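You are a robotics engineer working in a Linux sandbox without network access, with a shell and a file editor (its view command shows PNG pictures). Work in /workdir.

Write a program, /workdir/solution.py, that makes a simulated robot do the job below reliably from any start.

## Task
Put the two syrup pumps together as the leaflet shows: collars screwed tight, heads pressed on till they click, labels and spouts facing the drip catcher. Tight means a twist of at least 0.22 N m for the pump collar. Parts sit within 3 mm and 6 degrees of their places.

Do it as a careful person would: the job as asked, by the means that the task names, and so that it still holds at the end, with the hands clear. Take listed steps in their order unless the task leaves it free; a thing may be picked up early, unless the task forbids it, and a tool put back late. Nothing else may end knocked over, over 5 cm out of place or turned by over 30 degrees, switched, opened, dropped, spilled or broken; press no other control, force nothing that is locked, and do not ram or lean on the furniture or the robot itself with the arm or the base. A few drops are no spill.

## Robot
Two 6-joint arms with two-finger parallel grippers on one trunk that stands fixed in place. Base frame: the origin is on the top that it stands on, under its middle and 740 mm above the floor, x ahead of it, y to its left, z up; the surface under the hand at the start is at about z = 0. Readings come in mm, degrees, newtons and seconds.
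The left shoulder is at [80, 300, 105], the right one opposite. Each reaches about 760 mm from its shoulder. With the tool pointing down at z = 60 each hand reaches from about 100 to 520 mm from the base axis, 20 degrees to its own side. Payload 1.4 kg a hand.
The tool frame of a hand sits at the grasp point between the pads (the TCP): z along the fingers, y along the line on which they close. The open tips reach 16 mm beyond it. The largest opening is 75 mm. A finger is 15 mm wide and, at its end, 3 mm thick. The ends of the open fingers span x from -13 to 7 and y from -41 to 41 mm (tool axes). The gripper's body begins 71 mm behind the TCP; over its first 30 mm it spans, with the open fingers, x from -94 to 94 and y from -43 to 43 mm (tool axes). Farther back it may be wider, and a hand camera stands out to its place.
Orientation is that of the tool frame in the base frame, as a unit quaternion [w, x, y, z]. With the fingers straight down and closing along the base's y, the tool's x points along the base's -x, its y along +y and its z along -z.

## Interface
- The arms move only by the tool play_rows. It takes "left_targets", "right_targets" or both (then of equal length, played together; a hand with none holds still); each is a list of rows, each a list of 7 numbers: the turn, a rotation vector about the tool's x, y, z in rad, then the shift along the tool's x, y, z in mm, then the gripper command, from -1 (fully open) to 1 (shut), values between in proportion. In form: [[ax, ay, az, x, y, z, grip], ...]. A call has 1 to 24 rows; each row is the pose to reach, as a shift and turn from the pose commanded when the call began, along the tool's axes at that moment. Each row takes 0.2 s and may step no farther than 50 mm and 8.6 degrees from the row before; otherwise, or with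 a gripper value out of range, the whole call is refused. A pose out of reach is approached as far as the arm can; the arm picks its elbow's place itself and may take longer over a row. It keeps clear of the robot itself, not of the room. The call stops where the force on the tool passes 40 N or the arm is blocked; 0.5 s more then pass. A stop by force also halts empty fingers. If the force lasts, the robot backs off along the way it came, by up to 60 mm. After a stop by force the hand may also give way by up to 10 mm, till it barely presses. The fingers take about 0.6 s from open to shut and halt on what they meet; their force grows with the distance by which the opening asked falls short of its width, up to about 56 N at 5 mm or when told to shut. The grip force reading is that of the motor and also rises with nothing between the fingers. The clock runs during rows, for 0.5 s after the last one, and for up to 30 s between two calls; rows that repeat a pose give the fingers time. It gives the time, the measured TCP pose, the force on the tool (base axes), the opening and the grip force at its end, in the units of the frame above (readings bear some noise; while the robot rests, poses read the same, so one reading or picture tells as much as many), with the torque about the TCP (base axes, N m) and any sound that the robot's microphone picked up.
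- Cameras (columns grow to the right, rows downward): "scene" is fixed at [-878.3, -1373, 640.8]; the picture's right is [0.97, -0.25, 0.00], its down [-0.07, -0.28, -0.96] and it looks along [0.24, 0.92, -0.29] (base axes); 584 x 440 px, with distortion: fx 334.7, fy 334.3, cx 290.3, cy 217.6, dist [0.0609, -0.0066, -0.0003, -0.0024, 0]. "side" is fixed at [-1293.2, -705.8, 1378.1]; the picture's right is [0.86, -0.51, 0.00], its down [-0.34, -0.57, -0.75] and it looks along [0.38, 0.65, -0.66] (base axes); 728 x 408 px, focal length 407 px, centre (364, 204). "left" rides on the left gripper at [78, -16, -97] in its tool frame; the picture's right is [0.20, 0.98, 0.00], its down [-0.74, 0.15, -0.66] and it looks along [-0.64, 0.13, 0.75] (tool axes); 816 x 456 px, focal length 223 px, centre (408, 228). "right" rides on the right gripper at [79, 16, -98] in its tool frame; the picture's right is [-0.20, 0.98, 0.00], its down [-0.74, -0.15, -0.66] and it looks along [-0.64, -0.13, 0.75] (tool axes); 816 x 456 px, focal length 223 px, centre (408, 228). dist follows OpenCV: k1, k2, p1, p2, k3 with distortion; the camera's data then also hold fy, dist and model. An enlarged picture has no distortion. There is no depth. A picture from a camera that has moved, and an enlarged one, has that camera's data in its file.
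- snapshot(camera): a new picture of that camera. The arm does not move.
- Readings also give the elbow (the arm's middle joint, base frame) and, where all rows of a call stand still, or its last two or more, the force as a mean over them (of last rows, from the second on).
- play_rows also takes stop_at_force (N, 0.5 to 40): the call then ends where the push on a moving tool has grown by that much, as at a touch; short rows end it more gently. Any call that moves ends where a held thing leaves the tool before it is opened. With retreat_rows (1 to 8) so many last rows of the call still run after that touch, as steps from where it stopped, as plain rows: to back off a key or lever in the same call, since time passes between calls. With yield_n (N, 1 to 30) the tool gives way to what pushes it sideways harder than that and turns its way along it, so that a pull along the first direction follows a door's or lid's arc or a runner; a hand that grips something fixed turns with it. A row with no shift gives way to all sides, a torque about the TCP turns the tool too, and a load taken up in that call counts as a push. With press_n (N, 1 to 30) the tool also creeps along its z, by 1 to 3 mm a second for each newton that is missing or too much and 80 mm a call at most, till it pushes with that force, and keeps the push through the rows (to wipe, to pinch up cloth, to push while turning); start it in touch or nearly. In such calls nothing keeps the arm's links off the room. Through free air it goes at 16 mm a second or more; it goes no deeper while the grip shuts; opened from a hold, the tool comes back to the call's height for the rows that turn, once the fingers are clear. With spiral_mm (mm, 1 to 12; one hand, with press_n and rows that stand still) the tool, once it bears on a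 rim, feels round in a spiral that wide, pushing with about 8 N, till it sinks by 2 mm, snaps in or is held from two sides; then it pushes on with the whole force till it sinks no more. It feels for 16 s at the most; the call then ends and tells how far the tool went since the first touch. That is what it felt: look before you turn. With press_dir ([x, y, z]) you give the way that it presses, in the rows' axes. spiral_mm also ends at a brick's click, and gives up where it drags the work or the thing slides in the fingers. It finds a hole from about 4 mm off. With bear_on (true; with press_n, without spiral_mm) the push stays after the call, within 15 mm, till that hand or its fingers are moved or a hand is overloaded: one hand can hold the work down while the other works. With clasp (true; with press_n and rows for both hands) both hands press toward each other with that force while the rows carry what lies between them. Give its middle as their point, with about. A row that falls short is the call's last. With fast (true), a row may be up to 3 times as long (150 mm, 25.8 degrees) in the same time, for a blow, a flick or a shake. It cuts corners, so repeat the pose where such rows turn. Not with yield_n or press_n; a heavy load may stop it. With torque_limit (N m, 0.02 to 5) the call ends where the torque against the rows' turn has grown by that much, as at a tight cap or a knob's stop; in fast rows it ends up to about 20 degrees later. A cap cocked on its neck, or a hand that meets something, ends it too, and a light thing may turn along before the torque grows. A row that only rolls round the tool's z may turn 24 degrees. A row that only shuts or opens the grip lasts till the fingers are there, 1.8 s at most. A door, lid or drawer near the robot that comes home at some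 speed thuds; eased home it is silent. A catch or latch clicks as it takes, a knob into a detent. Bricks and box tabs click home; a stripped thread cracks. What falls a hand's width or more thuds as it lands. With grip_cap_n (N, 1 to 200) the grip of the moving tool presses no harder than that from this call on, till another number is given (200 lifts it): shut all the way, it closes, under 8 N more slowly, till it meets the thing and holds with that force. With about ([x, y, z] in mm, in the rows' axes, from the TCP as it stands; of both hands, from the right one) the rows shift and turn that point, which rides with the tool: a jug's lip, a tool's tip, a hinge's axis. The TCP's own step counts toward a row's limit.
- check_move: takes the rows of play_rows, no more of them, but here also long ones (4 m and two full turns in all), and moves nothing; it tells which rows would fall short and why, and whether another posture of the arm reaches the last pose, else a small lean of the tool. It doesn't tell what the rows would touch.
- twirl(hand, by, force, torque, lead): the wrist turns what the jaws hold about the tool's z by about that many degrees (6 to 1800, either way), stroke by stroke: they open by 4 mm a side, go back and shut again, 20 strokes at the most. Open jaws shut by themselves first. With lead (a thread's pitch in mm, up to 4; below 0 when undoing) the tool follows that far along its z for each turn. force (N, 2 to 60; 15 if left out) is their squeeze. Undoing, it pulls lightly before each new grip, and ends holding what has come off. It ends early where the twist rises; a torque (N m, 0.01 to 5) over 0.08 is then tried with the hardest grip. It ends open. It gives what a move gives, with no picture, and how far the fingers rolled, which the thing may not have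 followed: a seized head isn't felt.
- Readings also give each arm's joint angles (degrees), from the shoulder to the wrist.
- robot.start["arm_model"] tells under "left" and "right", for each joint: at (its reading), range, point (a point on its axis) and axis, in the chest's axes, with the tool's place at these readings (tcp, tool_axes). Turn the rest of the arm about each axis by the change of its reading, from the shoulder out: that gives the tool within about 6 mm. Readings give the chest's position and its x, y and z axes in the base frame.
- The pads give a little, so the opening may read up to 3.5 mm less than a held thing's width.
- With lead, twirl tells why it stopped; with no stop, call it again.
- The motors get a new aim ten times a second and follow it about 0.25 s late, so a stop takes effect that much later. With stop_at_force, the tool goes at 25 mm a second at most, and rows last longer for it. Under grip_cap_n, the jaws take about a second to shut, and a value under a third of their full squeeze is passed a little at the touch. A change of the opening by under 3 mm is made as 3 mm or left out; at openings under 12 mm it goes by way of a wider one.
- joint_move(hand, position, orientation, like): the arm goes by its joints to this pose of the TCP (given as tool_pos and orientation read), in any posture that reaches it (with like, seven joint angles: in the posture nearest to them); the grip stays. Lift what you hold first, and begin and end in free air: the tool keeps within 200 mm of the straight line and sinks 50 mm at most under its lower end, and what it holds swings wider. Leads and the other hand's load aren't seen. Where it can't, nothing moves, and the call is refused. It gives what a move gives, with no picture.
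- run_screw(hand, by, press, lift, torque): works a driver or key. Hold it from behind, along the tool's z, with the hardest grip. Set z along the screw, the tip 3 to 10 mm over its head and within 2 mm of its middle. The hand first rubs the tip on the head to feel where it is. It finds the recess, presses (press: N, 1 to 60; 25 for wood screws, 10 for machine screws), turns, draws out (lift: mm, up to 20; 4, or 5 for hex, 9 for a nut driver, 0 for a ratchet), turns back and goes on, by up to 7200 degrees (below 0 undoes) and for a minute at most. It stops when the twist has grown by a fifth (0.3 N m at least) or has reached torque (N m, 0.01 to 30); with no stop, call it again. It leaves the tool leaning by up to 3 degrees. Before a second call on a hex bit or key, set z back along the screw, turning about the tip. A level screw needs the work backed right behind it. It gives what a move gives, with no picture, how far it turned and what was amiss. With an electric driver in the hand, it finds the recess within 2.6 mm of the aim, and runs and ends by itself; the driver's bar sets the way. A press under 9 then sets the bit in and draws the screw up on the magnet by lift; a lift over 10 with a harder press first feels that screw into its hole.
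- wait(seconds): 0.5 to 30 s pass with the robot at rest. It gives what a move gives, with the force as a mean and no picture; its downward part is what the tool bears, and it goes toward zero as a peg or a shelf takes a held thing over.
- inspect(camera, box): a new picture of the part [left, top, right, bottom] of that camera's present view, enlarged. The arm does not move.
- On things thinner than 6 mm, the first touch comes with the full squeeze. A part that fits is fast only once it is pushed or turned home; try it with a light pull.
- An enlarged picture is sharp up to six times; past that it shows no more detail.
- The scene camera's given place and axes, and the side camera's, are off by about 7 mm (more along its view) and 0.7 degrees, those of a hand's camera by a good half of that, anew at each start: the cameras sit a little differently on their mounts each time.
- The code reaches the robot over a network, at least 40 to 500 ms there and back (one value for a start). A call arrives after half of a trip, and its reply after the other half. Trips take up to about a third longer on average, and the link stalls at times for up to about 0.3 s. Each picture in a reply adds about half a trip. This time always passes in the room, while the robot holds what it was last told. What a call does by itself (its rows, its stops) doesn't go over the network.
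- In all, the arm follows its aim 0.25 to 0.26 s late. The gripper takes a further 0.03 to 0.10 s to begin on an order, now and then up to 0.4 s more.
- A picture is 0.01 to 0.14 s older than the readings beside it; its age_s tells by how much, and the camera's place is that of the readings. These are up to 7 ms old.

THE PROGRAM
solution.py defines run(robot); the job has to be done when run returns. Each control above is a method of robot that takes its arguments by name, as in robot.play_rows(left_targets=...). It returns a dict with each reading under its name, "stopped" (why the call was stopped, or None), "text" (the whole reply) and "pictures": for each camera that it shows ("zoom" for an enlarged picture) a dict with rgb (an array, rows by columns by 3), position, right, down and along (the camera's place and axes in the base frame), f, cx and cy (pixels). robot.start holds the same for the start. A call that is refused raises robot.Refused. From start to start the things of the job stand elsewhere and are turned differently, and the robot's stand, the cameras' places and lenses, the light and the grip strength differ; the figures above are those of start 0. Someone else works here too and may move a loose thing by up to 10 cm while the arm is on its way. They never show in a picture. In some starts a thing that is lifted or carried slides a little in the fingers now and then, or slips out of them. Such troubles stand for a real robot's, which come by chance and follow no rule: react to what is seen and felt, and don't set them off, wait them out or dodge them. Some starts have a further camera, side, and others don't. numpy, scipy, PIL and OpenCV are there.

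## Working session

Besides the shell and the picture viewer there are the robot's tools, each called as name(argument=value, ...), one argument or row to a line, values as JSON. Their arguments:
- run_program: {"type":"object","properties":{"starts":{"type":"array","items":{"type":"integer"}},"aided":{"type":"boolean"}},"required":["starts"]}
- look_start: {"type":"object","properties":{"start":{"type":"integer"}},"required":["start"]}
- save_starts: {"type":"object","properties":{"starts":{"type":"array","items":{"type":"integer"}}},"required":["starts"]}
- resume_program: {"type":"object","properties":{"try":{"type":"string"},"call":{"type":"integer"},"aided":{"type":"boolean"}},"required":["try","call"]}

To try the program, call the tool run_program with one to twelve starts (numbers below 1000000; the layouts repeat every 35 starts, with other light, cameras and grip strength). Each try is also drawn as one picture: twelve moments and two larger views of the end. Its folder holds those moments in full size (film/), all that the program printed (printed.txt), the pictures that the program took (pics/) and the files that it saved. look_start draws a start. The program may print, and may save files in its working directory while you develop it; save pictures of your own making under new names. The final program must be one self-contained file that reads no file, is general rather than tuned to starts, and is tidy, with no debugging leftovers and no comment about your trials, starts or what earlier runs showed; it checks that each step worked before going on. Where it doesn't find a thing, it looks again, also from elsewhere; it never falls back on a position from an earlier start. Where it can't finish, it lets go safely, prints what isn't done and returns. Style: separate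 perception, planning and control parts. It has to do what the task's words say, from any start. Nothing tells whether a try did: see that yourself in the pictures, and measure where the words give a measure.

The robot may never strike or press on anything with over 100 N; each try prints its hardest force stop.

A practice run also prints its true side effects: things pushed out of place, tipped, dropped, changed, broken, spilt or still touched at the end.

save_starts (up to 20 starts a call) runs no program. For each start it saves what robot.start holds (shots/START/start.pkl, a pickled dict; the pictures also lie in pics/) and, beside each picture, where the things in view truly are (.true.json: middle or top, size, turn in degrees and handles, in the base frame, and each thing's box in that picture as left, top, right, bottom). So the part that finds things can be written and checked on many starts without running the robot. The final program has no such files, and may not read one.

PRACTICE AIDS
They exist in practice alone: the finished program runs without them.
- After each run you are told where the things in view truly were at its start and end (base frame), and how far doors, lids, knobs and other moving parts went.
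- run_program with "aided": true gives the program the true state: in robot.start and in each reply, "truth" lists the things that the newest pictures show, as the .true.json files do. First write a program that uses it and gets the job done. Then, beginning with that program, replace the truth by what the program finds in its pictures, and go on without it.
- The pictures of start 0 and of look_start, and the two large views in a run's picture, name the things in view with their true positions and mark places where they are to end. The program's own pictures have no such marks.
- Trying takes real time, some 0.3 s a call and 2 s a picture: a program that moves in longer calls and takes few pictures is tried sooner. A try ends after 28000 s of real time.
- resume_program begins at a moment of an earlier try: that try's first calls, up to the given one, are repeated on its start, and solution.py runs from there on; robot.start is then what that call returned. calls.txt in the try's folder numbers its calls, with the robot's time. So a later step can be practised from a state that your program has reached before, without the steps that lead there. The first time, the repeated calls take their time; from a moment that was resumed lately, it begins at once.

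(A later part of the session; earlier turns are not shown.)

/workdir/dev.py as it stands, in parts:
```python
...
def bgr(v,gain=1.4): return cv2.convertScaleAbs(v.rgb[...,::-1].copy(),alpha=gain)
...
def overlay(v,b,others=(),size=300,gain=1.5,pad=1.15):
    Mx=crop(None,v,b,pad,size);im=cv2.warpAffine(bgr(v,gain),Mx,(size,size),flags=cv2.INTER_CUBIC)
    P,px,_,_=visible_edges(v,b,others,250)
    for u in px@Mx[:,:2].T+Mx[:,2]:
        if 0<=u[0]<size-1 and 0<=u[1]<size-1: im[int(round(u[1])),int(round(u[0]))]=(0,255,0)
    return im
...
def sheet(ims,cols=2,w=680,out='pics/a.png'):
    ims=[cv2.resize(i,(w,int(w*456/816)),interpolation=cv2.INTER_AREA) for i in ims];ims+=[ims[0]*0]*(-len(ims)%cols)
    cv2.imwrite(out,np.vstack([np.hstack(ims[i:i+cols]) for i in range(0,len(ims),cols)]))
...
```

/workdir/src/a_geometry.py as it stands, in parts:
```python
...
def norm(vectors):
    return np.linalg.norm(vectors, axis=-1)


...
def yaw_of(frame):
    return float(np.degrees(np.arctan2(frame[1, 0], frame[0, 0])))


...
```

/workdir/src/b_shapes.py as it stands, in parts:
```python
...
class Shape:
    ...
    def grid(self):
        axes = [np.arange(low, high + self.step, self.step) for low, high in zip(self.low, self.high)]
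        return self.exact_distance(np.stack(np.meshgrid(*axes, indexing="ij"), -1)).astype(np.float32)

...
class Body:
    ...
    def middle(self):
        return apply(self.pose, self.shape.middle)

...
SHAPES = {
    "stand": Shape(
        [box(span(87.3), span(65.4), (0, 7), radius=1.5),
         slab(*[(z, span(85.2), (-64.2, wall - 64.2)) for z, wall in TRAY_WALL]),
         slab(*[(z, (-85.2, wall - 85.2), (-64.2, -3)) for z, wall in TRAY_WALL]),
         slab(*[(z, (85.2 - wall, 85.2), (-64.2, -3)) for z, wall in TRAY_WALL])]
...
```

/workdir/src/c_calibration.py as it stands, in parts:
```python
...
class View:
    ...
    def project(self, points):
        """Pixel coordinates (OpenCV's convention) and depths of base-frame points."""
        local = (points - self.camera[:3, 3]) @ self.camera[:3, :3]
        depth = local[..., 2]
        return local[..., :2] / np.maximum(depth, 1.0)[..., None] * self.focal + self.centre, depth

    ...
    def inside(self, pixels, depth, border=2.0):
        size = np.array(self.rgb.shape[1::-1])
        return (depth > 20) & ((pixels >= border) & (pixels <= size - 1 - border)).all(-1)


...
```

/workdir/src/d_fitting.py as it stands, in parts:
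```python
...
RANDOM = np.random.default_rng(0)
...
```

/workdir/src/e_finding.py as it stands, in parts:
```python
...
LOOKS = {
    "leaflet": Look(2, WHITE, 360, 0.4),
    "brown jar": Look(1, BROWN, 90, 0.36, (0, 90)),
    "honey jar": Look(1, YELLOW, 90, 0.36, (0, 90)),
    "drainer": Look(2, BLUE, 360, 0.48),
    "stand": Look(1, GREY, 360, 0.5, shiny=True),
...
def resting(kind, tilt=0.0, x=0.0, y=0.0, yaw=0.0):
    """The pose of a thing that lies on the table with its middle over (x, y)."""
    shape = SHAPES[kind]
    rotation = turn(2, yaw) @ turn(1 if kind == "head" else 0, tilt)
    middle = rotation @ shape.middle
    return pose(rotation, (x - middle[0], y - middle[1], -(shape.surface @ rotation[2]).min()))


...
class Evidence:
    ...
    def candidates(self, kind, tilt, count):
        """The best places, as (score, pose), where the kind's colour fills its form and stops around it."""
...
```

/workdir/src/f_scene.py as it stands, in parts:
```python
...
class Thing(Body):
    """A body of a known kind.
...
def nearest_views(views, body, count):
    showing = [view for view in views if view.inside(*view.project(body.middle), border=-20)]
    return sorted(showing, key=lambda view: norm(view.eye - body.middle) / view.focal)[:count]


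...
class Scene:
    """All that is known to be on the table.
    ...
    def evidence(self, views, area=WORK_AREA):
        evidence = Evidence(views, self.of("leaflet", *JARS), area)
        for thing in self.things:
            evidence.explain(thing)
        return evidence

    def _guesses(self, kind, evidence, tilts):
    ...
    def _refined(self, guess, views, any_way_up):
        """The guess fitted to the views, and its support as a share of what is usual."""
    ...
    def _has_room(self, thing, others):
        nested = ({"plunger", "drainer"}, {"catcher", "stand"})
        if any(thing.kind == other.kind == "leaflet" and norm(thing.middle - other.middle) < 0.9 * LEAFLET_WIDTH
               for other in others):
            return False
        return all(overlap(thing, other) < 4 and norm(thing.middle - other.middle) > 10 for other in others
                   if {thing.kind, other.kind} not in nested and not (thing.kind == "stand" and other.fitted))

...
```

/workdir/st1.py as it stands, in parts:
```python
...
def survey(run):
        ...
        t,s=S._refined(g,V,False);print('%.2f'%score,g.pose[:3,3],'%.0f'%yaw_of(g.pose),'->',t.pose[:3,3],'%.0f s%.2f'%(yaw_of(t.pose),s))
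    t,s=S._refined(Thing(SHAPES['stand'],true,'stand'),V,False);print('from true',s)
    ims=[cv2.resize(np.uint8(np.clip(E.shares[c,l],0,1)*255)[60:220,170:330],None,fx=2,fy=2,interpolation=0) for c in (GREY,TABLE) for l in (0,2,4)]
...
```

```bash
cd /workdir && cat src/h_grasps.py
```

```text
# ======================================================================================
# Planning: grasps, ways to a part's place, and places to look from
# ======================================================================================

PAD = np.array([-3.0, 0.0, 8.0])
SPARE_OPENING, APPROACH, LIFT, SHOVE_GAP, REGRASP_COST = 16.0, 55.0, 25.0, 14.0, 3.0
EASY_SPOT = np.array([350.0, 0.0, 0.0])
ALL_ROUND, ALL_TILTS = range(0, 360, 15), range(-180, 180, 10)


@dataclass(frozen=True, eq=False)
class Hold:
    """A place where the pads may close on a part, given in a frame on that part.

    The pads' middle is at least at height, and the fingertips reach down to lowest at most. The hand
    comes from any of the turns about the frame's z, tilted from that axis by any of the tilts.
    """
    width: float
    height: float
    lowest: float
    turns: tuple = ALL_ROUND
    tilts: tuple = ALL_TILTS
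    offsets: tuple = (0,)
    cost: float = 0.0
    for_fitting: bool = True
    frame: np.ndarray = field(default_factory=pose)


JAR_HOLDS = [Hold(56, 98, 0, (0, 90, 180, 270), range(-30, 100, 10)),
             Hold(32.2, 0, 121, tilts=range(-30, 100, 10), cost=1.2),
             Hold(56, 72, 0, (0, 90, 180, 270), range(40, 140, 10), cost=0.3, for_fitting=False)]
HOLDS = {
    "catcher": [Hold(53.2, 8, 3.5, (0, 180), range(-30, 50, 10), (-20, 0, 20)),
                Hold(53.2, 8, 3.5, (0, 180), range(-30, 50, 10), (-40, 40), cost=0.5),
                Hold(53.2, 8, 3.5, (0, 180), range(-60, 60, 10), (-62, 62), cost=2.0, for_fitting=False)],
    "brown jar": JAR_HOLDS,
    "honey jar": JAR_HOLDS,
    "barrel": [Hold(32.4, 119.5, 0, tilts=range(-180, 180, 5), offsets=(0, -4)),
               *(Hold(22, height, 0, offsets=(0, -4), cost=1.0, for_fitting=False) for height in (68, 80, 95))],
    "spring": [Hold(14, 0, 14, offsets=(0, -3)), Hold(14, 0, 14, offsets=(-6,), cost=1.5)],
    "plunger": [Hold(8, 0, 50, offsets=(0, -3)), Hold(8, 0, 50, offsets=(-6,), cost=1.5),
                Hold(15.8, 10, 0, offsets=(0, -3), cost=1.0, for_fitting=False)],
    "collar": [Hold(42, 16, 10)],
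    "head": [Hold(28, 20, 11, range(0, 360, 10)),
             Hold(18, 4, 0, cost=1.0, for_fitting=False),
             Hold(7.1, 35, 0, tilts=range(40, 140, 10), offsets=(0, -4), cost=1.5, for_fitting=False, frame=SPOUT.frame)],
}


@dataclass(frozen=True, eq=False)
class Grasp:
    """A tool pose in a part's frame. Grasps of one family differ only by the part's symmetry."""
    pose: np.ndarray
    hold: Hold
    family: int = 0
    cost: float = 0.0


def grasp_pose(height, azimuth, tilt, offset=0.0):
    """The tool pose that puts the pads' middle on a point of a part's x-z plane."""
    return pose(turn(2, azimuth)) @ shift(offset, 0, height) @ pose(turn(1, -np.asarray(tilt)) @ TOOL_DOWN) @ shift(*-PAD)


def tip_depth(tilt):
    """How far the fingertips reach below the pads' middle."""
    return 10 * abs(np.sin(np.radians(tilt))) + 8 * np.cos(np.radians(tilt))


def symmetry(kind):
    """The turn about its z after which a part serves alike; 0 if any turn will do."""
    return 360 if kind in JARS else LOOKS[kind].period


def alike_grasps(kind, grasp):
    return [replace(grasp, pose=pose(turn(2, angle)) @ grasp.pose) for angle in np.arange(0, 360, symmetry(kind) or 7.5)]


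@lru_cache(maxsize=None)
def grasps_of(kind):
    """All grasps of a kind in which the hand touches the part with its pads alone."""
    period, families, grasps = symmetry(kind), {}, []
    for hold in HOLDS[kind]:
        shut, room = hand_points(round(hold.width + 1))
        wide = hand_points(round(hold.width + SPARE_OPENING))[0]
        points = np.vstack([shut] + [wide - (0, 0, back) for back in (0, 12, 24)])
        for azimuth, tilt, offset in itertools.product(hold.turns, hold.tilts, hold.offsets):
            frame = hold.frame @ grasp_pose(max(hold.height, hold.lowest + tip_depth(tilt)), azimuth, tilt, offset)
            if (SHAPES[kind].distance(apply(frame, points)) - np.tile(room, 4) * (points[:, 2] < -70)).min() > -0.3:
                family = families.setdefault((hold, tilt, offset, period and azimuth % period), len(families))
                grasps.append(Grasp(frame, hold, family, hold.cost + abs(offset) / 100))
    return grasps


@dataclass
class Place:
    """Where a part is to rest.

    It is brought down from rise above that and let go at drop above it, by jaws that open by spare.
    """
    pose: np.ndarray
    drop: float = 0.0
    rise: float = LIFT
    final: bool = False
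    spare: float = SPARE_OPENING


@dataclass
class Move:
    """One carrying of a part: with which hand and grasp, and to which place.

    If that place is in mid-air, onward is the move with which the other hand takes over.
    """
    hand: str
    grasp: Grasp
    place: Place
    onward: "Move" = None


def lift_to_free(scene, thing):
    """How far a thing has to be lifted straight up to be out of whatever it is in."""
    for lift in np.arange(LIFT, 180, 10):
        lifted = Body(thing.shape, moved(thing.pose, UP * (lift - 8)))
        if all(max(overlap(lifted, other), overlap(other, lifted)) < 0.5 for other in scene.others(thing)):
            break
    return lift


def posture_cost(hand, joints):
    """How unwelcome postures are: near a joint's end, stretched, in the wrist's dead point or loose at the shoulder."""
    slack = 1 - ramp(np.abs(gravity_torques(hand, np.nan_to_num(joints))[..., 1]), 0.6, 1.5)
    return (3 * (1 - ramp(joint_margin(joints), 2, 14)) ** 2 + 2 * (1 - ramp(joints[..., 2], 24, 50)) ** 2
            + 3 * ramp(np.abs(joints[..., 4] - 90), 50, 88) ** 2 + 0.5 * slack)


def crowding_cost(space, joints):
    """How unwelcome postures (N, stations, 6) are for their nearness to things and to the table."""
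    least, lowest = (values.reshape(len(joints), -1).min(1) for values in space.gaps(joints.reshape(-1, 6), 12.0))
    cost = 4 * (1 - ramp(least, 0, 12)) ** 2 + 7 * (1 - ramp(lowest, -2, 4)) ** 2
    return np.where((least > 0.8) & (lowest > -2), cost, np.inf)


def station_costs(space, stations):
    """How unwelcome sequences (N, stations) of tool poses are; infinite where one can't be followed."""
    joints, costs = space.postures(stations), np.full(len(stations), np.inf)
    smooth = np.abs(joints - joints[:, :1]).max((1, 2)) < 50
    if smooth.any():
        costs[smooth] = posture_cost(space.model.hand, joints[smooth]).max(1) + crowding_cost(space, joints[smooth])
    return costs


def dislike(hand, grasps, shunned):
    """For grasp poses: an added cost for being like those of some moves that went wrong."""
    gaps = [norm(difference(grasps, move.grasp.pose)) for move in shunned if move.hand == hand]
    return sum(4 * np.exp(-(gap / 30) ** 2) for gap in gaps)


def hidden_from(eyes, point, occluders):
    """Which eyes can't see a point."""
    probes = point + (eyes[:, None] - point) * np.linspace(0.1, 1, 24)[:, None]
    near = [other for other in occluders if norm(other.middle - point) < other.shape.radius + 300]
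    return np.any([np.zeros(len(eyes), bool)] + [other.distance(probes).min(1) < 1 for other in near], 0)


def can_share(shape, giving, taking):
    """Whether the hand of one move can see and grip a part while the hand of another holds it."""
    bodies = [Body(HAND_CAMERA, giving.grasp.pose)] + [
        body for spare in (0, SPARE_OPENING) for body in hand_bodies(giving.grasp.pose, giving.grasp.hold.width + spare)]
    points, room = hand_points(round(taking.grasp.hold.width + SPARE_OPENING))
    stations = [taking.grasp.pose @ shift(z=-back) for back in (0, APPROACH / 2, APPROACH)]
    eyes = (np.array(stations) @ CAMERA_MOUNT[taking.hand])[:, :3, 3]
    return (all((body.distance(apply(station, points)) - 3 * room).min() > 6 for station in stations for body in bodies)
            and not hidden_from(eyes, shape.middle, bodies).any())


class Planner:
    """Chooses how to bring one thing to its place, by way of free spots on the table or the other hand if need be."""

    def __init__(self, scene, models, thing, grasps=None):
        self.scene, self.models, self.thing = scene, models, thing
        self.grasps, self.obstacles = grasps or grasps_of(thing.kind), scene.obstacles(thing)
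        self.frames = np.array([grasp.pose for grasp in self.grasps])
        self.families = np.array([grasp.family for grasp in self.grasps])
        self.widths = np.array([grasp.hold.width for grasp in self.grasps])

    def costs(self, place, hand, slant=0.27):
        """For each grasp: the cost of gripping, or letting go of, the thing at a place.

        The line on which the jaws close may be off the level by an angle whose sine is slant.
        """
        tools = moved(place.pose @ self.frames, (0, 0, place.drop))
        stations = np.stack([tools, tools @ shift(z=-APPROACH / 2), tools @ shift(z=-APPROACH),
                             moved(tools, (0, 0, place.rise - place.drop))], 1)
        usable = (np.abs(tools[:, 2, 1]) < slant) & (tools[:, 2, 2] < 0.3) & (joint_margin(joint_angles(hand, tools)) > -3)
        usable &= [grasp.hold.for_fitting or not place.final for grasp in self.grasps]
        costs = np.full(len(tools), np.inf)
        for width in np.unique(self.widths[usable]):
            space = Space(self.models[hand], self.obstacles, width + place.spare, floor=-99.0)
            index = np.flatnonzero(usable & (self.widths == width))
            costs[index] = station_costs(space, stations[index])
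        index = np.flatnonzero(np.isfinite(costs))
        if not place.final:
            eyes = (stations[index, 2] @ CAMERA_MOUNT[hand])[:, :3, 3]
            occluders = [other for other in self.scene.others(self.thing) if other.kind != "drainer"]
            costs[index] += 2.0 * hidden_from(eyes, apply(place.pose, self.thing.shape.middle), occluders)
        return costs + 3 * np.abs(tools[:, 2, 1]) + 0.4 * (1 + tools[:, 2, 2])

    def _options(self, place, shunned=()):
        """For each hand and family: the least cost at a place, and the grasp that has it."""
        least = np.full((2, self.families.max() + 1), np.inf)
        which = np.zeros(least.shape, int)
        for row, hand in enumerate(HANDS):
            costs = self.costs(place, hand) + [grasp.cost / 2 for grasp in self.grasps] + dislike(hand, self.frames, shunned)
            for index in np.argsort(-costs):
                least[row, self.families[index]], which[row, self.families[index]] = costs[index], index
        return least, which

    def free_spots(self, any_way_up=False):
        """Resting places for the thing with room around them, in no order."""
        kind, (low, high) = self.thing.kind, self.scene.extent
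        for _ in range(3000):
            tilt = RANDOM.choice(LOOKS[kind].tilts) if any_way_up else LOOKS[kind].tilts[0]
            body = Body(self.thing.shape, resting(kind, tilt, *RANDOM.uniform(low, high), RANDOM.uniform(0, 360)))
            if all(other.distance(body.points[::4]).min() > 24 for other in self.obstacles
                   if norm(other.middle - body.middle) < other.shape.radius + body.shape.radius + 24):
                yield Place(body.pose)

    def remoteness(self, spot):
        """How far a spot is from the thing; being near the table's border counts as being far."""
        return norm((spot.pose - self.thing.pose)[:2, 3]) + 5 * norm(self.scene.way_in(spot.pose))

    def best_tool(self, place, hand):
        """Of the planner's grasps, the tool pose that suits a place best, or None."""
        costs = np.minimum(self.costs(place, hand), 5 + self.costs(replace(place, drop=place.drop + 4), hand, 0.42))
        return place.pose @ self.frames[np.argmin(costs)] if np.isfinite(costs).any() else None

    def _move(self, start, end, place):
        total = start[0] + end[0]
        row, family = np.unravel_index(np.argmin(total), total.shape)
        taken, left = self.grasps[start[1][row, family]], self.grasps[end[1][row, family]]
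        return total.min(), Move(HANDS[row], taken, replace(place, pose=place.pose @ left.pose @ inverse(taken.pose)))

    def _start(self, lift):
        sunk = min(self.thing.points[:, 2].min(), 0.0)
        return Place(moved(self.thing.pose, UP * -sunk), rise=lift)

    def _meeting(self, giving, taking):
        """The cost and the pose of the best place in mid-air for the hands of two moves to meet."""
        frames = pose(Rotation.random(3000, RANDOM).as_matrix(), RANDOM.uniform((150, -160, 150), (460, 160, 400), (3000, 3)))
        for move in (giving, taking):
            frames = frames[joint_margin(joint_angles(move.hand, frames @ move.grasp.pose)) > 10]
        frames = frames[:30]
        if not len(frames):
            return np.inf, None
        costs, postures = frames[:, 2, 3] / 300, []
        for move in (giving, taking):
            space = Space(self.models[move.hand], self.obstacles, move.grasp.hold.width + SPARE_OPENING)
            stations = np.stack([frames @ move.grasp.pose @ shift(z=-back) for back in (0, APPROACH)], 1)
            postures.append(space.postures(stations))
            costs += np.where(space.clearance(postures[-1]).min(1) > PATH_MARGIN, station_costs(space, stations), np.inf)
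        for k in np.argsort(costs)[:np.isfinite(costs).sum()]:
            giver = link_bodies(giving.hand, postures[0][k, 0])
            if Space(self.models[taking.hand], giver, FULL_OPENING).clearance(postures[1][k]).min() > PATH_MARGIN:
                return costs[k], frames[k]
        return np.inf, None

    def _passing(self, shunned, places):
        """The cost and the move of the best way to one of some places on which the thing passes from hand to hand."""
        start, ways = self._start(lift_to_free(self.scene, self.thing)), []
        extra = np.array([grasp.cost for grasp in self.grasps])
        firsts = {hand: self.costs(start, hand) + extra + dislike(hand, self.frames, shunned) for hand in HANDS}
        for place in places:
            for taker, least in zip(HANDS, self._options(place)[0]):
                totals = firsts[OTHER[taker]][:, None] + least[self.families]
                pairs = np.argwhere(np.isfinite(totals) & (self.frames[:, :3, 2] @ self.frames[:, :3, 2].T < 0.2))
                order = np.argsort(totals[tuple(pairs.T)] + RANDOM.uniform(0, 4, len(pairs)))
                for first, second in pairs[order[:250]]:
                    giving, taking = Move(OTHER[taker], self.grasps[first], start), Move(taker, self.grasps[second], place)
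                    if can_share(self.thing.shape, giving, taking):
                        cost, frame = self._meeting(giving, taking)
                        if np.isfinite(cost):
                            move = replace(giving, place=Place(frame, rise=0.0), onward=taking)
                            ways.append((cost + totals[first, second], move))
            if ways:
                break
        return min(ways, key=lambda way: way[0], default=(np.inf, None))

    def nudge(self, goal, shunned):
        """The best move that shifts the thing to a nearby pose without lifting it, or None."""
        end = Place(goal, rise=0.0, final=True)
        cost, move = self._move(self._options(self._start(0.0), shunned), self._options(end), end)
        return move if np.isfinite(cost) else None

    def can_reach(self, place):
        return np.isfinite(self._options(place)[0]).any()

    def next_move(self, goal, shunned):
        """The first move of the cheapest way to the goal, or None. The like of shunned moves is avoided.

        A jar whose label hasn't been seen is first put on a free spot, and so is a thing that no way leads on from.
        """
        start, end = self._options(self._start(lift_to_free(self.scene, self.thing)), shunned), self._options(goal)
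        if np.isinf(start[0]).all():
            return None
        is_jar, stops = self.thing.kind in JARS, []
        best = (np.inf, None) if is_jar and not self.thing.label_known else self._move(start, end, goal)
        for count, spot in enumerate(self.free_spots()):
            if count == 25 and np.isinf(best[0]) and not is_jar:
                best = self._passing(shunned, [goal] + [stop[1].place for stop in stops if np.isfinite(stop[3])][:4])
                if best[1]:
                    break
            if best[0] < start[0].min() + end[0].min() + REGRASP_COST + count / 12 or count > 120:
                break
            options = self._options(spot)
            (before, move), after = self._move(start, options, spot), (options[0] + end[0]).min()
            before += self.remoteness(spot) / 500
            ways = [(before + after + REGRASP_COST, move)]
            for other_before, other_move, other_options, other_after in stops:
                between = (options[0] + other_options[0]).min() + 2 * REGRASP_COST
                ways += [(before + between + other_after, move), (other_before + between + after, other_move)]
            best = min([best] + ways, key=lambda way: way[0])
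            stops.append((before, move, options, after))
        if np.isinf(best[0]):
            spots = itertools.islice(self.free_spots(self.thing.is_tumbled), 60)
            best = min([best] + [self._move(start, self._options(spot), spot) for spot in spots], key=lambda way: way[0])
        return best[1] if np.isfinite(best[0]) else None

    def freeing_push(self):
        """For a thing that can't be gripped where it is: the frame along whose y to push it, and how far; or None."""
        thing, options = self.thing, []
        points, frame = thing.points[::3], self._start(LIFT).pose
        centre = np.append(points[:, :2].mean(0), max(points[:, 2].min(), 0) + 3.5)
        for heading, length in itertools.product(range(0, 360, 20), (30, 70)):
            ahead = turn(2, heading)[:, 1]
            swept = points + np.linspace(0, length, 8)[:, None, None] * ahead
            room = np.min([other.distance(swept).min(1) for other in self.obstacles], 0)
            if room.min() > min(room[0] - 1, 8):
                behind = centre - np.arange(150)[:, None] * ahead
                near = np.min([thing.distance(behind + UP * rise) for rise in (0, 8, 16)], 0) < SHOVE_GAP
                way = upright(*behind[np.flatnonzero(near).max(initial=0)], heading)
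                cost = min(self._options(Place(moved(frame, ahead * length)))[0].min(), 20)
                options.append((cost + norm(centre + ahead * length - EASY_SPOT) / 200, way, length))
        for _, way, length in sorted(options, key=lambda option: option[0]):
            if best_shove(self.scene, self.models, thing, way, length + SHOVE_GAP):
                return way, length
        return None

    def can_carry(self, move):
        """Whether there is a way from where the thing rests to the place of a move."""
        space = Space(self.models[move.hand], self.obstacles, move.grasp.hold.width,
                      Body(self.thing.shape, inverse(move.grasp.pose)), keep_level=self.thing.is_standing_jar)
        ends = np.array([moved(self.thing.pose, UP * lift_to_free(self.scene, self.thing)),
                         moved(move.place.pose, UP * move.place.rise)])
        joints = space.model.motor_angles(ends @ move.grasp.pose)
        return np.isfinite(joints).all() and space.route(*joints) is not None


def best_stroke(models, obstacles, collar, shunned):
    """For turning a collar clockwise: a move with the first grasp, and the angle that it can sweep from there."""
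    hold, azimuths, options = HOLDS["collar"][0], np.arange(0, 360, 6), []
    for hand, tilt in itertools.product(HANDS, range(-20, 80, 10)):
        grasps = grasp_pose(max(hold.height, hold.lowest + tip_depth(tilt)), azimuths, tilt)
        tools = collar.pose @ grasps
        space = Space(models[hand], obstacles, hold.width + SPARE_OPENING)
        costs = station_costs(space, np.stack([tools, tools @ shift(z=-APPROACH)], 1)) + dislike(hand, grasps, shunned)
        joints = space.postures(tools)
        for first in np.flatnonzero(np.isfinite(costs)):
            for count in range(3, 24):
                swept = (first - np.arange(count + 1)) % len(azimuths)
                if not np.abs(np.diff(joints[swept], axis=0)).max() < 20:
                    break
                options.append((costs[swept].max() + 40 / count, hand, grasps[first], 6.0 * count))
    cost, hand, grasp, angle = min(options, key=lambda option: option[0], default=(np.inf, None, None, None))
    return (Move(hand, Grasp(grasp, hold), Place(collar.pose)), angle) if np.isfinite(cost) else None


def best_shove(scene, models, thing, start, length):
    """For pushing a thing along the y of a frame with the shut fingertips: the hand and its first tool pose."""
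    tools = np.array([start @ grasp_pose(tip_depth(tilt), azimuth, tilt)
                      for azimuth in ALL_ROUND for tilt in range(-30, 70, 10)])
    before = np.stack([tools, tools @ shift(z=-APPROACH), moved(tools, (0, 0, LIFT))], 1)
    pushing = np.stack([tools, moved(tools, start[:3, 1] * length)], 1)
    costs = np.array([station_costs(Space(models[hand], scene.obstacles(), 0.0), before)
                      + station_costs(Space(models[hand], scene.obstacles(thing), 0.0), pushing) for hand in HANDS])
    costs += 0.8 * (1 + tools[:, 2, 2]) + 2 * (1 - np.abs(tools[:, :3, 1] @ start[:3, 1]))
    row, index = np.unravel_index(np.argmin(costs), costs.shape)
    return (HANDS[row], tools[index]) if np.isfinite(costs[row, index]) else None


def viewpoints(space, start, point, occluders, facing=None, distance=200.0, elevations=(20, 70)):
    """Postures from which the camera shows a point, the most convenient first.

    facing is a level direction from the point toward the camera, if that matters.
    """
    count, hand = 1500, space.model.hand
    azimuth = RANDOM.uniform(0, 360, count) if facing is None else (
        np.degrees(np.arctan2(facing[1], facing[0])) + RANDOM.uniform(-60, 60, count))
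    sight = (turn(2, azimuth) @ turn(1, -90 - RANDOM.uniform(*elevations, count)) @ turn(2, RANDOM.uniform(0, 360, count)))
    off_middle = turn(1, RANDOM.uniform(-25, 25, count)) @ turn(0, -RANDOM.uniform(14, 26, count))
    cameras = pose(sight @ off_middle, point - sight[..., 2] * distance * RANDOM.uniform(0.85, 1.3, (count, 1)))
    joints = space.postures(cameras @ inverse(space.model.mount()))
    keep = np.flatnonzero(np.isfinite(joints).all(1))
    keep = keep[~hidden_from(cameras[keep, :3, 3], point, occluders)]
    keep = keep[space.clearance(joints[keep]) > 20]
    costs = posture_cost(hand, joints[keep]) + np.abs(joints[keep] - start).max(1) / 80
    if facing is not None:
        costs += 4 * (1 + unit(sight[keep, :2, 2]) @ facing[:2])
    return [(costs[k], joints[keep[k]]) for k in np.argsort(costs)[:6]]
```

View /workdir/runs/055_start65/film.png

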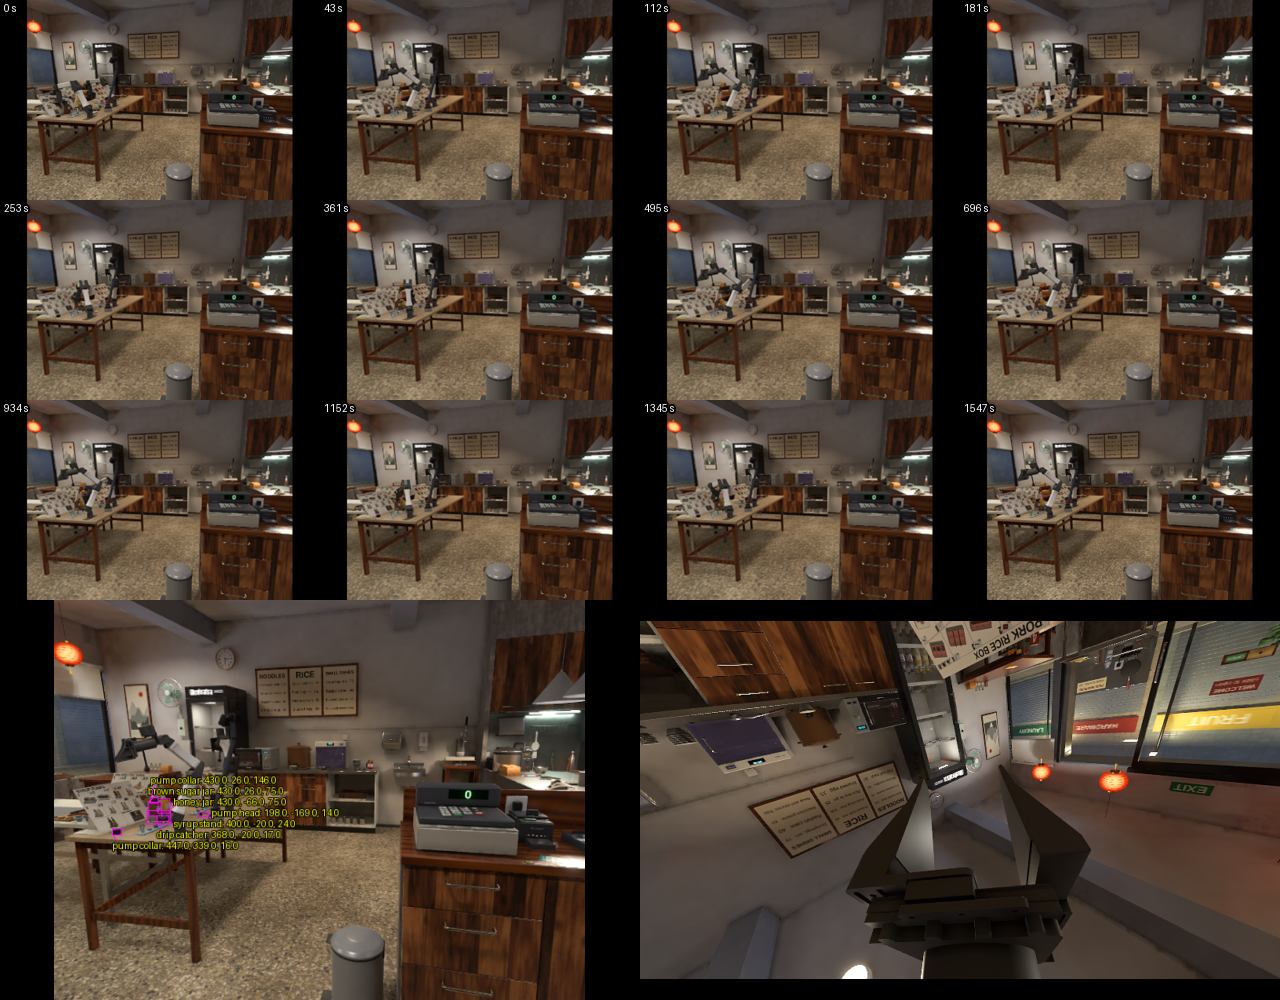

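```bash
cd /workdir && export OMP_NUM_THREADS=1 && sed -n 1,24p runs/055_start65/notes.txt | cut -c1-200; grep "found\|searched\|doubted" runs/055_start65/notes.txt | tail -n +17 | cut -c1-150; cat > c1.py <<'P'
from st1 import *
run=sys.argv[1];kind=sys.argv[2];X=np.array(list(map(float,sys.argv[3:6])))
V,st=survey(run)
S=Scene();S.things=[Thing(SHAPES[k],p,k) for k,p,f in st['things'] if list(LOOKS).index(k)<list(LOOKS).index(kind)]
E=S.evidence(V)
for score,g in S._guesses(kind,E,(LOOKS[kind].tilts[0],)):
    t,s=S._refined(g,V,False);print('%.2f'%score,g.middle,'->',t.middle,'s%.2f'%s, S._has_room(t,S.things))
for i in range(4):
    t,s=S._refined(Thing(SHAPES[kind],resting(kind,LOOKS[kind].tilts[0],*X[:2]+RANDOM.normal(size=2)*3),kind),V,False);print('from true',t.middle,s, S._has_room(t,S.things))
grid([overlay(v,t,size=320) for v in nearest_views(V,t,9)],3)
P
python3 c1.py 055_start65 collar 440 337 16
```

```text
0 t0 STEP 0 look over the table
40 t81 found leaflet s1.06 lean 0 at [ 490.1 -756.2  134.2]
40 t81 found leaflet s0.71 lean 1 at [493.2 332.4 132. ]
40 t81 found brown jar s1.76 lean 0 at [446.1 189.3  69.4]
40 t81 found honey jar s1.80 lean 1 at [ 523.5 -146.3   69.9]
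40 t81 found drainer s1.31 lean 0 at [ 283.5 -284.9   25.1]
40 t81 found drainer s1.24 lean 0 at [288.5 229.7  25.4]
40 t81 found stand s1.06 lean 0 at [392.4 -21.1  25.9]
40 t81 found catcher s1.25 lean 0 at [214.1 -19.9   9.5]
40 t81 found barrel s1.21 lean 85 at [122.9 156.3  12.1]
40 t81 found barrel s1.15 lean 86 at [ 494.6 -309.9   13.3]
40 t81 found plunger s1.17 lean 0 at [ 284.  -256.7   47. ]
40 t81 found plunger s1.13 lean 0 at [288.6 201.5  46.6]
40 t81 found collar s1.20 lean 0 at [ 368.4 -177.3   16.1]
40 t81 found head s1.19 lean 2 at [ 189.3 -170.7   13.9]
40 t81 found head s0.97 lean 3 at [ 211.4 -151.5   12.7]
40 t81 found spring s1.57 lean 0 at [391.7 114.8  15.5]
40 t81 found spring s0.83 lean 0 at [ 228.7 -637.4   11.9]
40 t81 label brown jar [0.  0.  2.3 2.9] [0.  0.  2.  0.5]
40 t81 label honey jar [0.1 3.4 3.3 0. ] [0.  3.1 0.  0. ]
40 t81 survey missing ['collar']
40 t81 CHECKPOINT 0
40 t81 STEP 1 put the drip catcher in its tray
40 t81 catcher at -0.1 -146.6 -7.6 yaw -98.0
40 t81 found spring s0.83 lean 0 at [ 228.7 -637.4   11.9]
411 t622 doubted []
411 t622 found collar s0.80 lean 84 at [ 333.7 -468.5   18.2]
411 t622 found spring s0.89 lean 90 at [ 279.1 -655.4    5.9]
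419 t643 found spring s0.94 lean 90 at [ 265.5 -627.3    4.4]
419 t643 found collar s0.76 lean 83 at [ 333.4 -517.1   18.1]
428 t666 found spring s0.86 lean 90 at [ 214.3 -743.5    2.6]
432 t682 found spring s0.78 lean 0 at [ 206.  -467.4   10.7]
436 t699 searched around [ 228.7 -637.4]: missing ['spring', 'collar']
488 t806 doubted []
488 t806 found collar s0.78 lean 113 at [506.   49.1  25. ]
488 t806 found spring s1.37 lean 0 at [ 215.9 -126.6   16.8]
492 t847 searched everywhere: missing []
883 t1390 doubted []
883 t1390 found collar s1.00 lean 73 at [522.5  51.5  20.1]
885 t1401 searched around [510.5  66.5]: missing []
933 t1501 doubted ['collar']
933 t1501 found collar s0.88 lean 68 at [518.   44.1  29.2]
935 t1536 searched everywhere: missing []
0.66 [ 369.  -180.    15.5] -> [ 368.83 -177.62   15.41] s1.09 True
0.30 [513.   45.   15.5] -> [507.22  49.95  17.77] s0.52 True
0.28 [ 462.  -456.    15.5] -> [ 464.28 -453.53   17.4 ] s0.26 True
0.27 [519.   72.   15.5] -> [520.16  71.35  16.53] s0.57 True
0.27 [ 207.  -180.    15.5] -> [ 203.25 -177.49   13.65] s0.36 True
0.26 [519.   93.   15.5] -> [517.9   85.65  11.02] s0.54 True
0.21 [507.   24.   15.5] -> [502.99  29.47  18.78] s0.40 True
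0.18 [ 714.  -342.    15.5] -> [ 719.79 -335.85   14.76] s0.37 True
0.18 [ 462.  -627.    15.5] -> [ 462.07 -628.47   17.92] s0.28 True
0.16 [ 339.  -456.    15.5] -> [ 341.82 -453.56   11.23] s0.36 True
from true [440.43 337.91  16.67] 1.0523056837159002 True
from true [440.43 337.91  16.67] 1.0532940135171087 True
from true [440.44 337.91  16.67] 1.052785164853407 True
from true [440.43 337.91  16.68] 1.0522873779645299 True
```

View /workdir/pics/a.png

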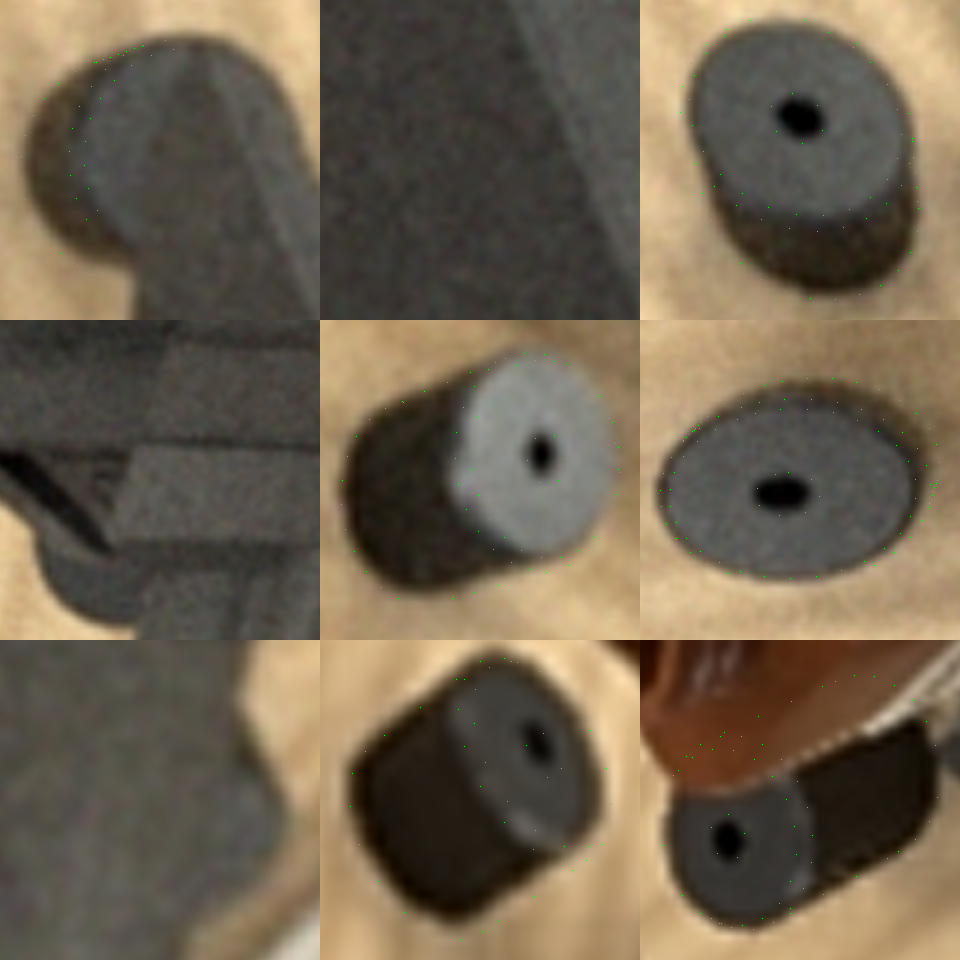

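```bash
cd /workdir && export OMP_NUM_THREADS=1 && grep -n -i "leaflet" src/b_shapes.py; grep -n -A22 "^def leaflet" src/b_shapes.py; cat > sv2.py <<'P'
from st1 import *
run=sys.argv[1];X=np.array(list(map(float,sys.argv[2:5])))
V,st=survey(run);S=Scene();E=S.evidence(V)
for k,(score,T) in enumerate(E.candidates('leaflet',0,28)):
    g=Thing(SHAPES['leaflet'],T,'leaflet');t,s=S._refined(g,V,False);print(k,'%.2f'%score,g.middle[:2].round(),'%.0f'%yaw_of(g.pose),'->',t.middle[:2].round(),'%.0f s%.2f'%(yaw_of(t.pose),s))
for i in range(4):
    t,s=S._refined(Thing(SHAPES['leaflet'],resting('leaflet',0,*X+RANDOM.normal(size=3)*(4,4,1)),'leaflet'),V,False);print('from true',t.middle,yaw_of(t.pose),s)
X[2]=60;c=sorted([v for v in V if v.inside(*v.project(X))],key=lambda v:norm(v.eye-X))[:4]
sheet([bgr(v,1.1) for v in c],2,600)
P
python3 sv2.py 055_start65 598 163 -92
```

```text
229:DRAINER_FLOOR, DRAINER_SOCKET_X, LEAFLET_WIDTH = 8.0, -28.0, 420.0
270:    "leaflet": Shape([slab((3, span(LEAFLET_WIDTH / 2), (-97, -91)), (265, span(LEAFLET_WIDTH / 2), (53, 59))),
271:                      box(span(LEAFLET_WIDTH / 2), span(96), (0, 3))]),
0 0.41 [666. 270.] 172 -> [649. 273.] 177 s0.71
1 0.27 [ 81. 825.] -88 -> [ 82. 830.] -86 s0.00
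2 0.23 [486. 285.] 180 -> [471. 280.] 178 s0.58
3 0.23 [261. 180.] -136 -> [262. 182.] -131 s0.44
4 0.22 [ 711. -765.] 176 -> [ 706. -754.] 180 s1.00
5 0.21 [ 471. -750.] 176 -> [ 479. -756.] -179 s0.96
6 0.21 [666. 225.] -116 -> [668. 196.] -114 s0.53
7 0.20 [ 711. -465.] -4 -> [ 695. -472.] -1 s0.51
8 0.20 [546. 225.] 88 -> [544. 219.] 88 s0.71
9 0.19 [ 21. 150.] 64 -> [  6. 142.] 65 s0.55
10 0.19 [711. 390.] -136 -> [720. 369.] -133 s0.58
11 0.16 [ 411. -405.] 84 -> [ 399. -456.] 84 s0.65
12 0.16 [ 21. 825.] 80 -> [ 34. 823.] 80 s0.50
13 0.15 [ 666. -645.] -116 -> [ 656. -646.] -116 s0.49
14 0.15 [ 516. -600.] -8 -> [ 515. -635.] -6 s0.60
15 0.15 [ 66. 795.] -4 -> [ 79. 794.] -3 s0.80
16 0.15 [ 51. 645.] -100 -> [ 47. 645.] -96 s0.71
17 0.13 [ 591. -765.] 96 -> [ 590. -779.] 89 s0.87
18 0.13 [501. 165.] -124 -> [510. 174.] -122 s0.54
19 0.13 [711. 105.] 180 -> [712. 120.] 177 s0.56
20 0.13 [711.  75.] 12 -> [719.  78.] 7 s0.52
21 0.13 [666. 135.] -64 -> [636. 116.] -61 s0.53
22 0.13 [ 36. 825.] 136 -> [ 36. 834.] 135 s0.43
23 0.12 [ 516. -405.] -136 -> [ 520. -435.] -134 s0.47
24 0.12 [ 696. -315.] -168 -> [ 686. -334.] -169 s0.41
25 0.12 [711. 315.] -24 -> [711. 320.] -22 s0.55
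26 0.11 [-39. 645.] 24 -> [-52. 648.] 24 s0.49
27 0.11 [171. 225.] 8 -> [165. 211.] 3 s0.48
from true [598.63 163.99 134.27] -92.05724578832059 1.3076157576246568
from true [598.65 163.96 134.32] -92.04834278632285 1.3111739461218188
from true [598.64 163.96 134.29] -92.05123291152343 1.309287616716557
from true [598.69 163.99 134.23] -92.05761189361209 1.307802759730479
```

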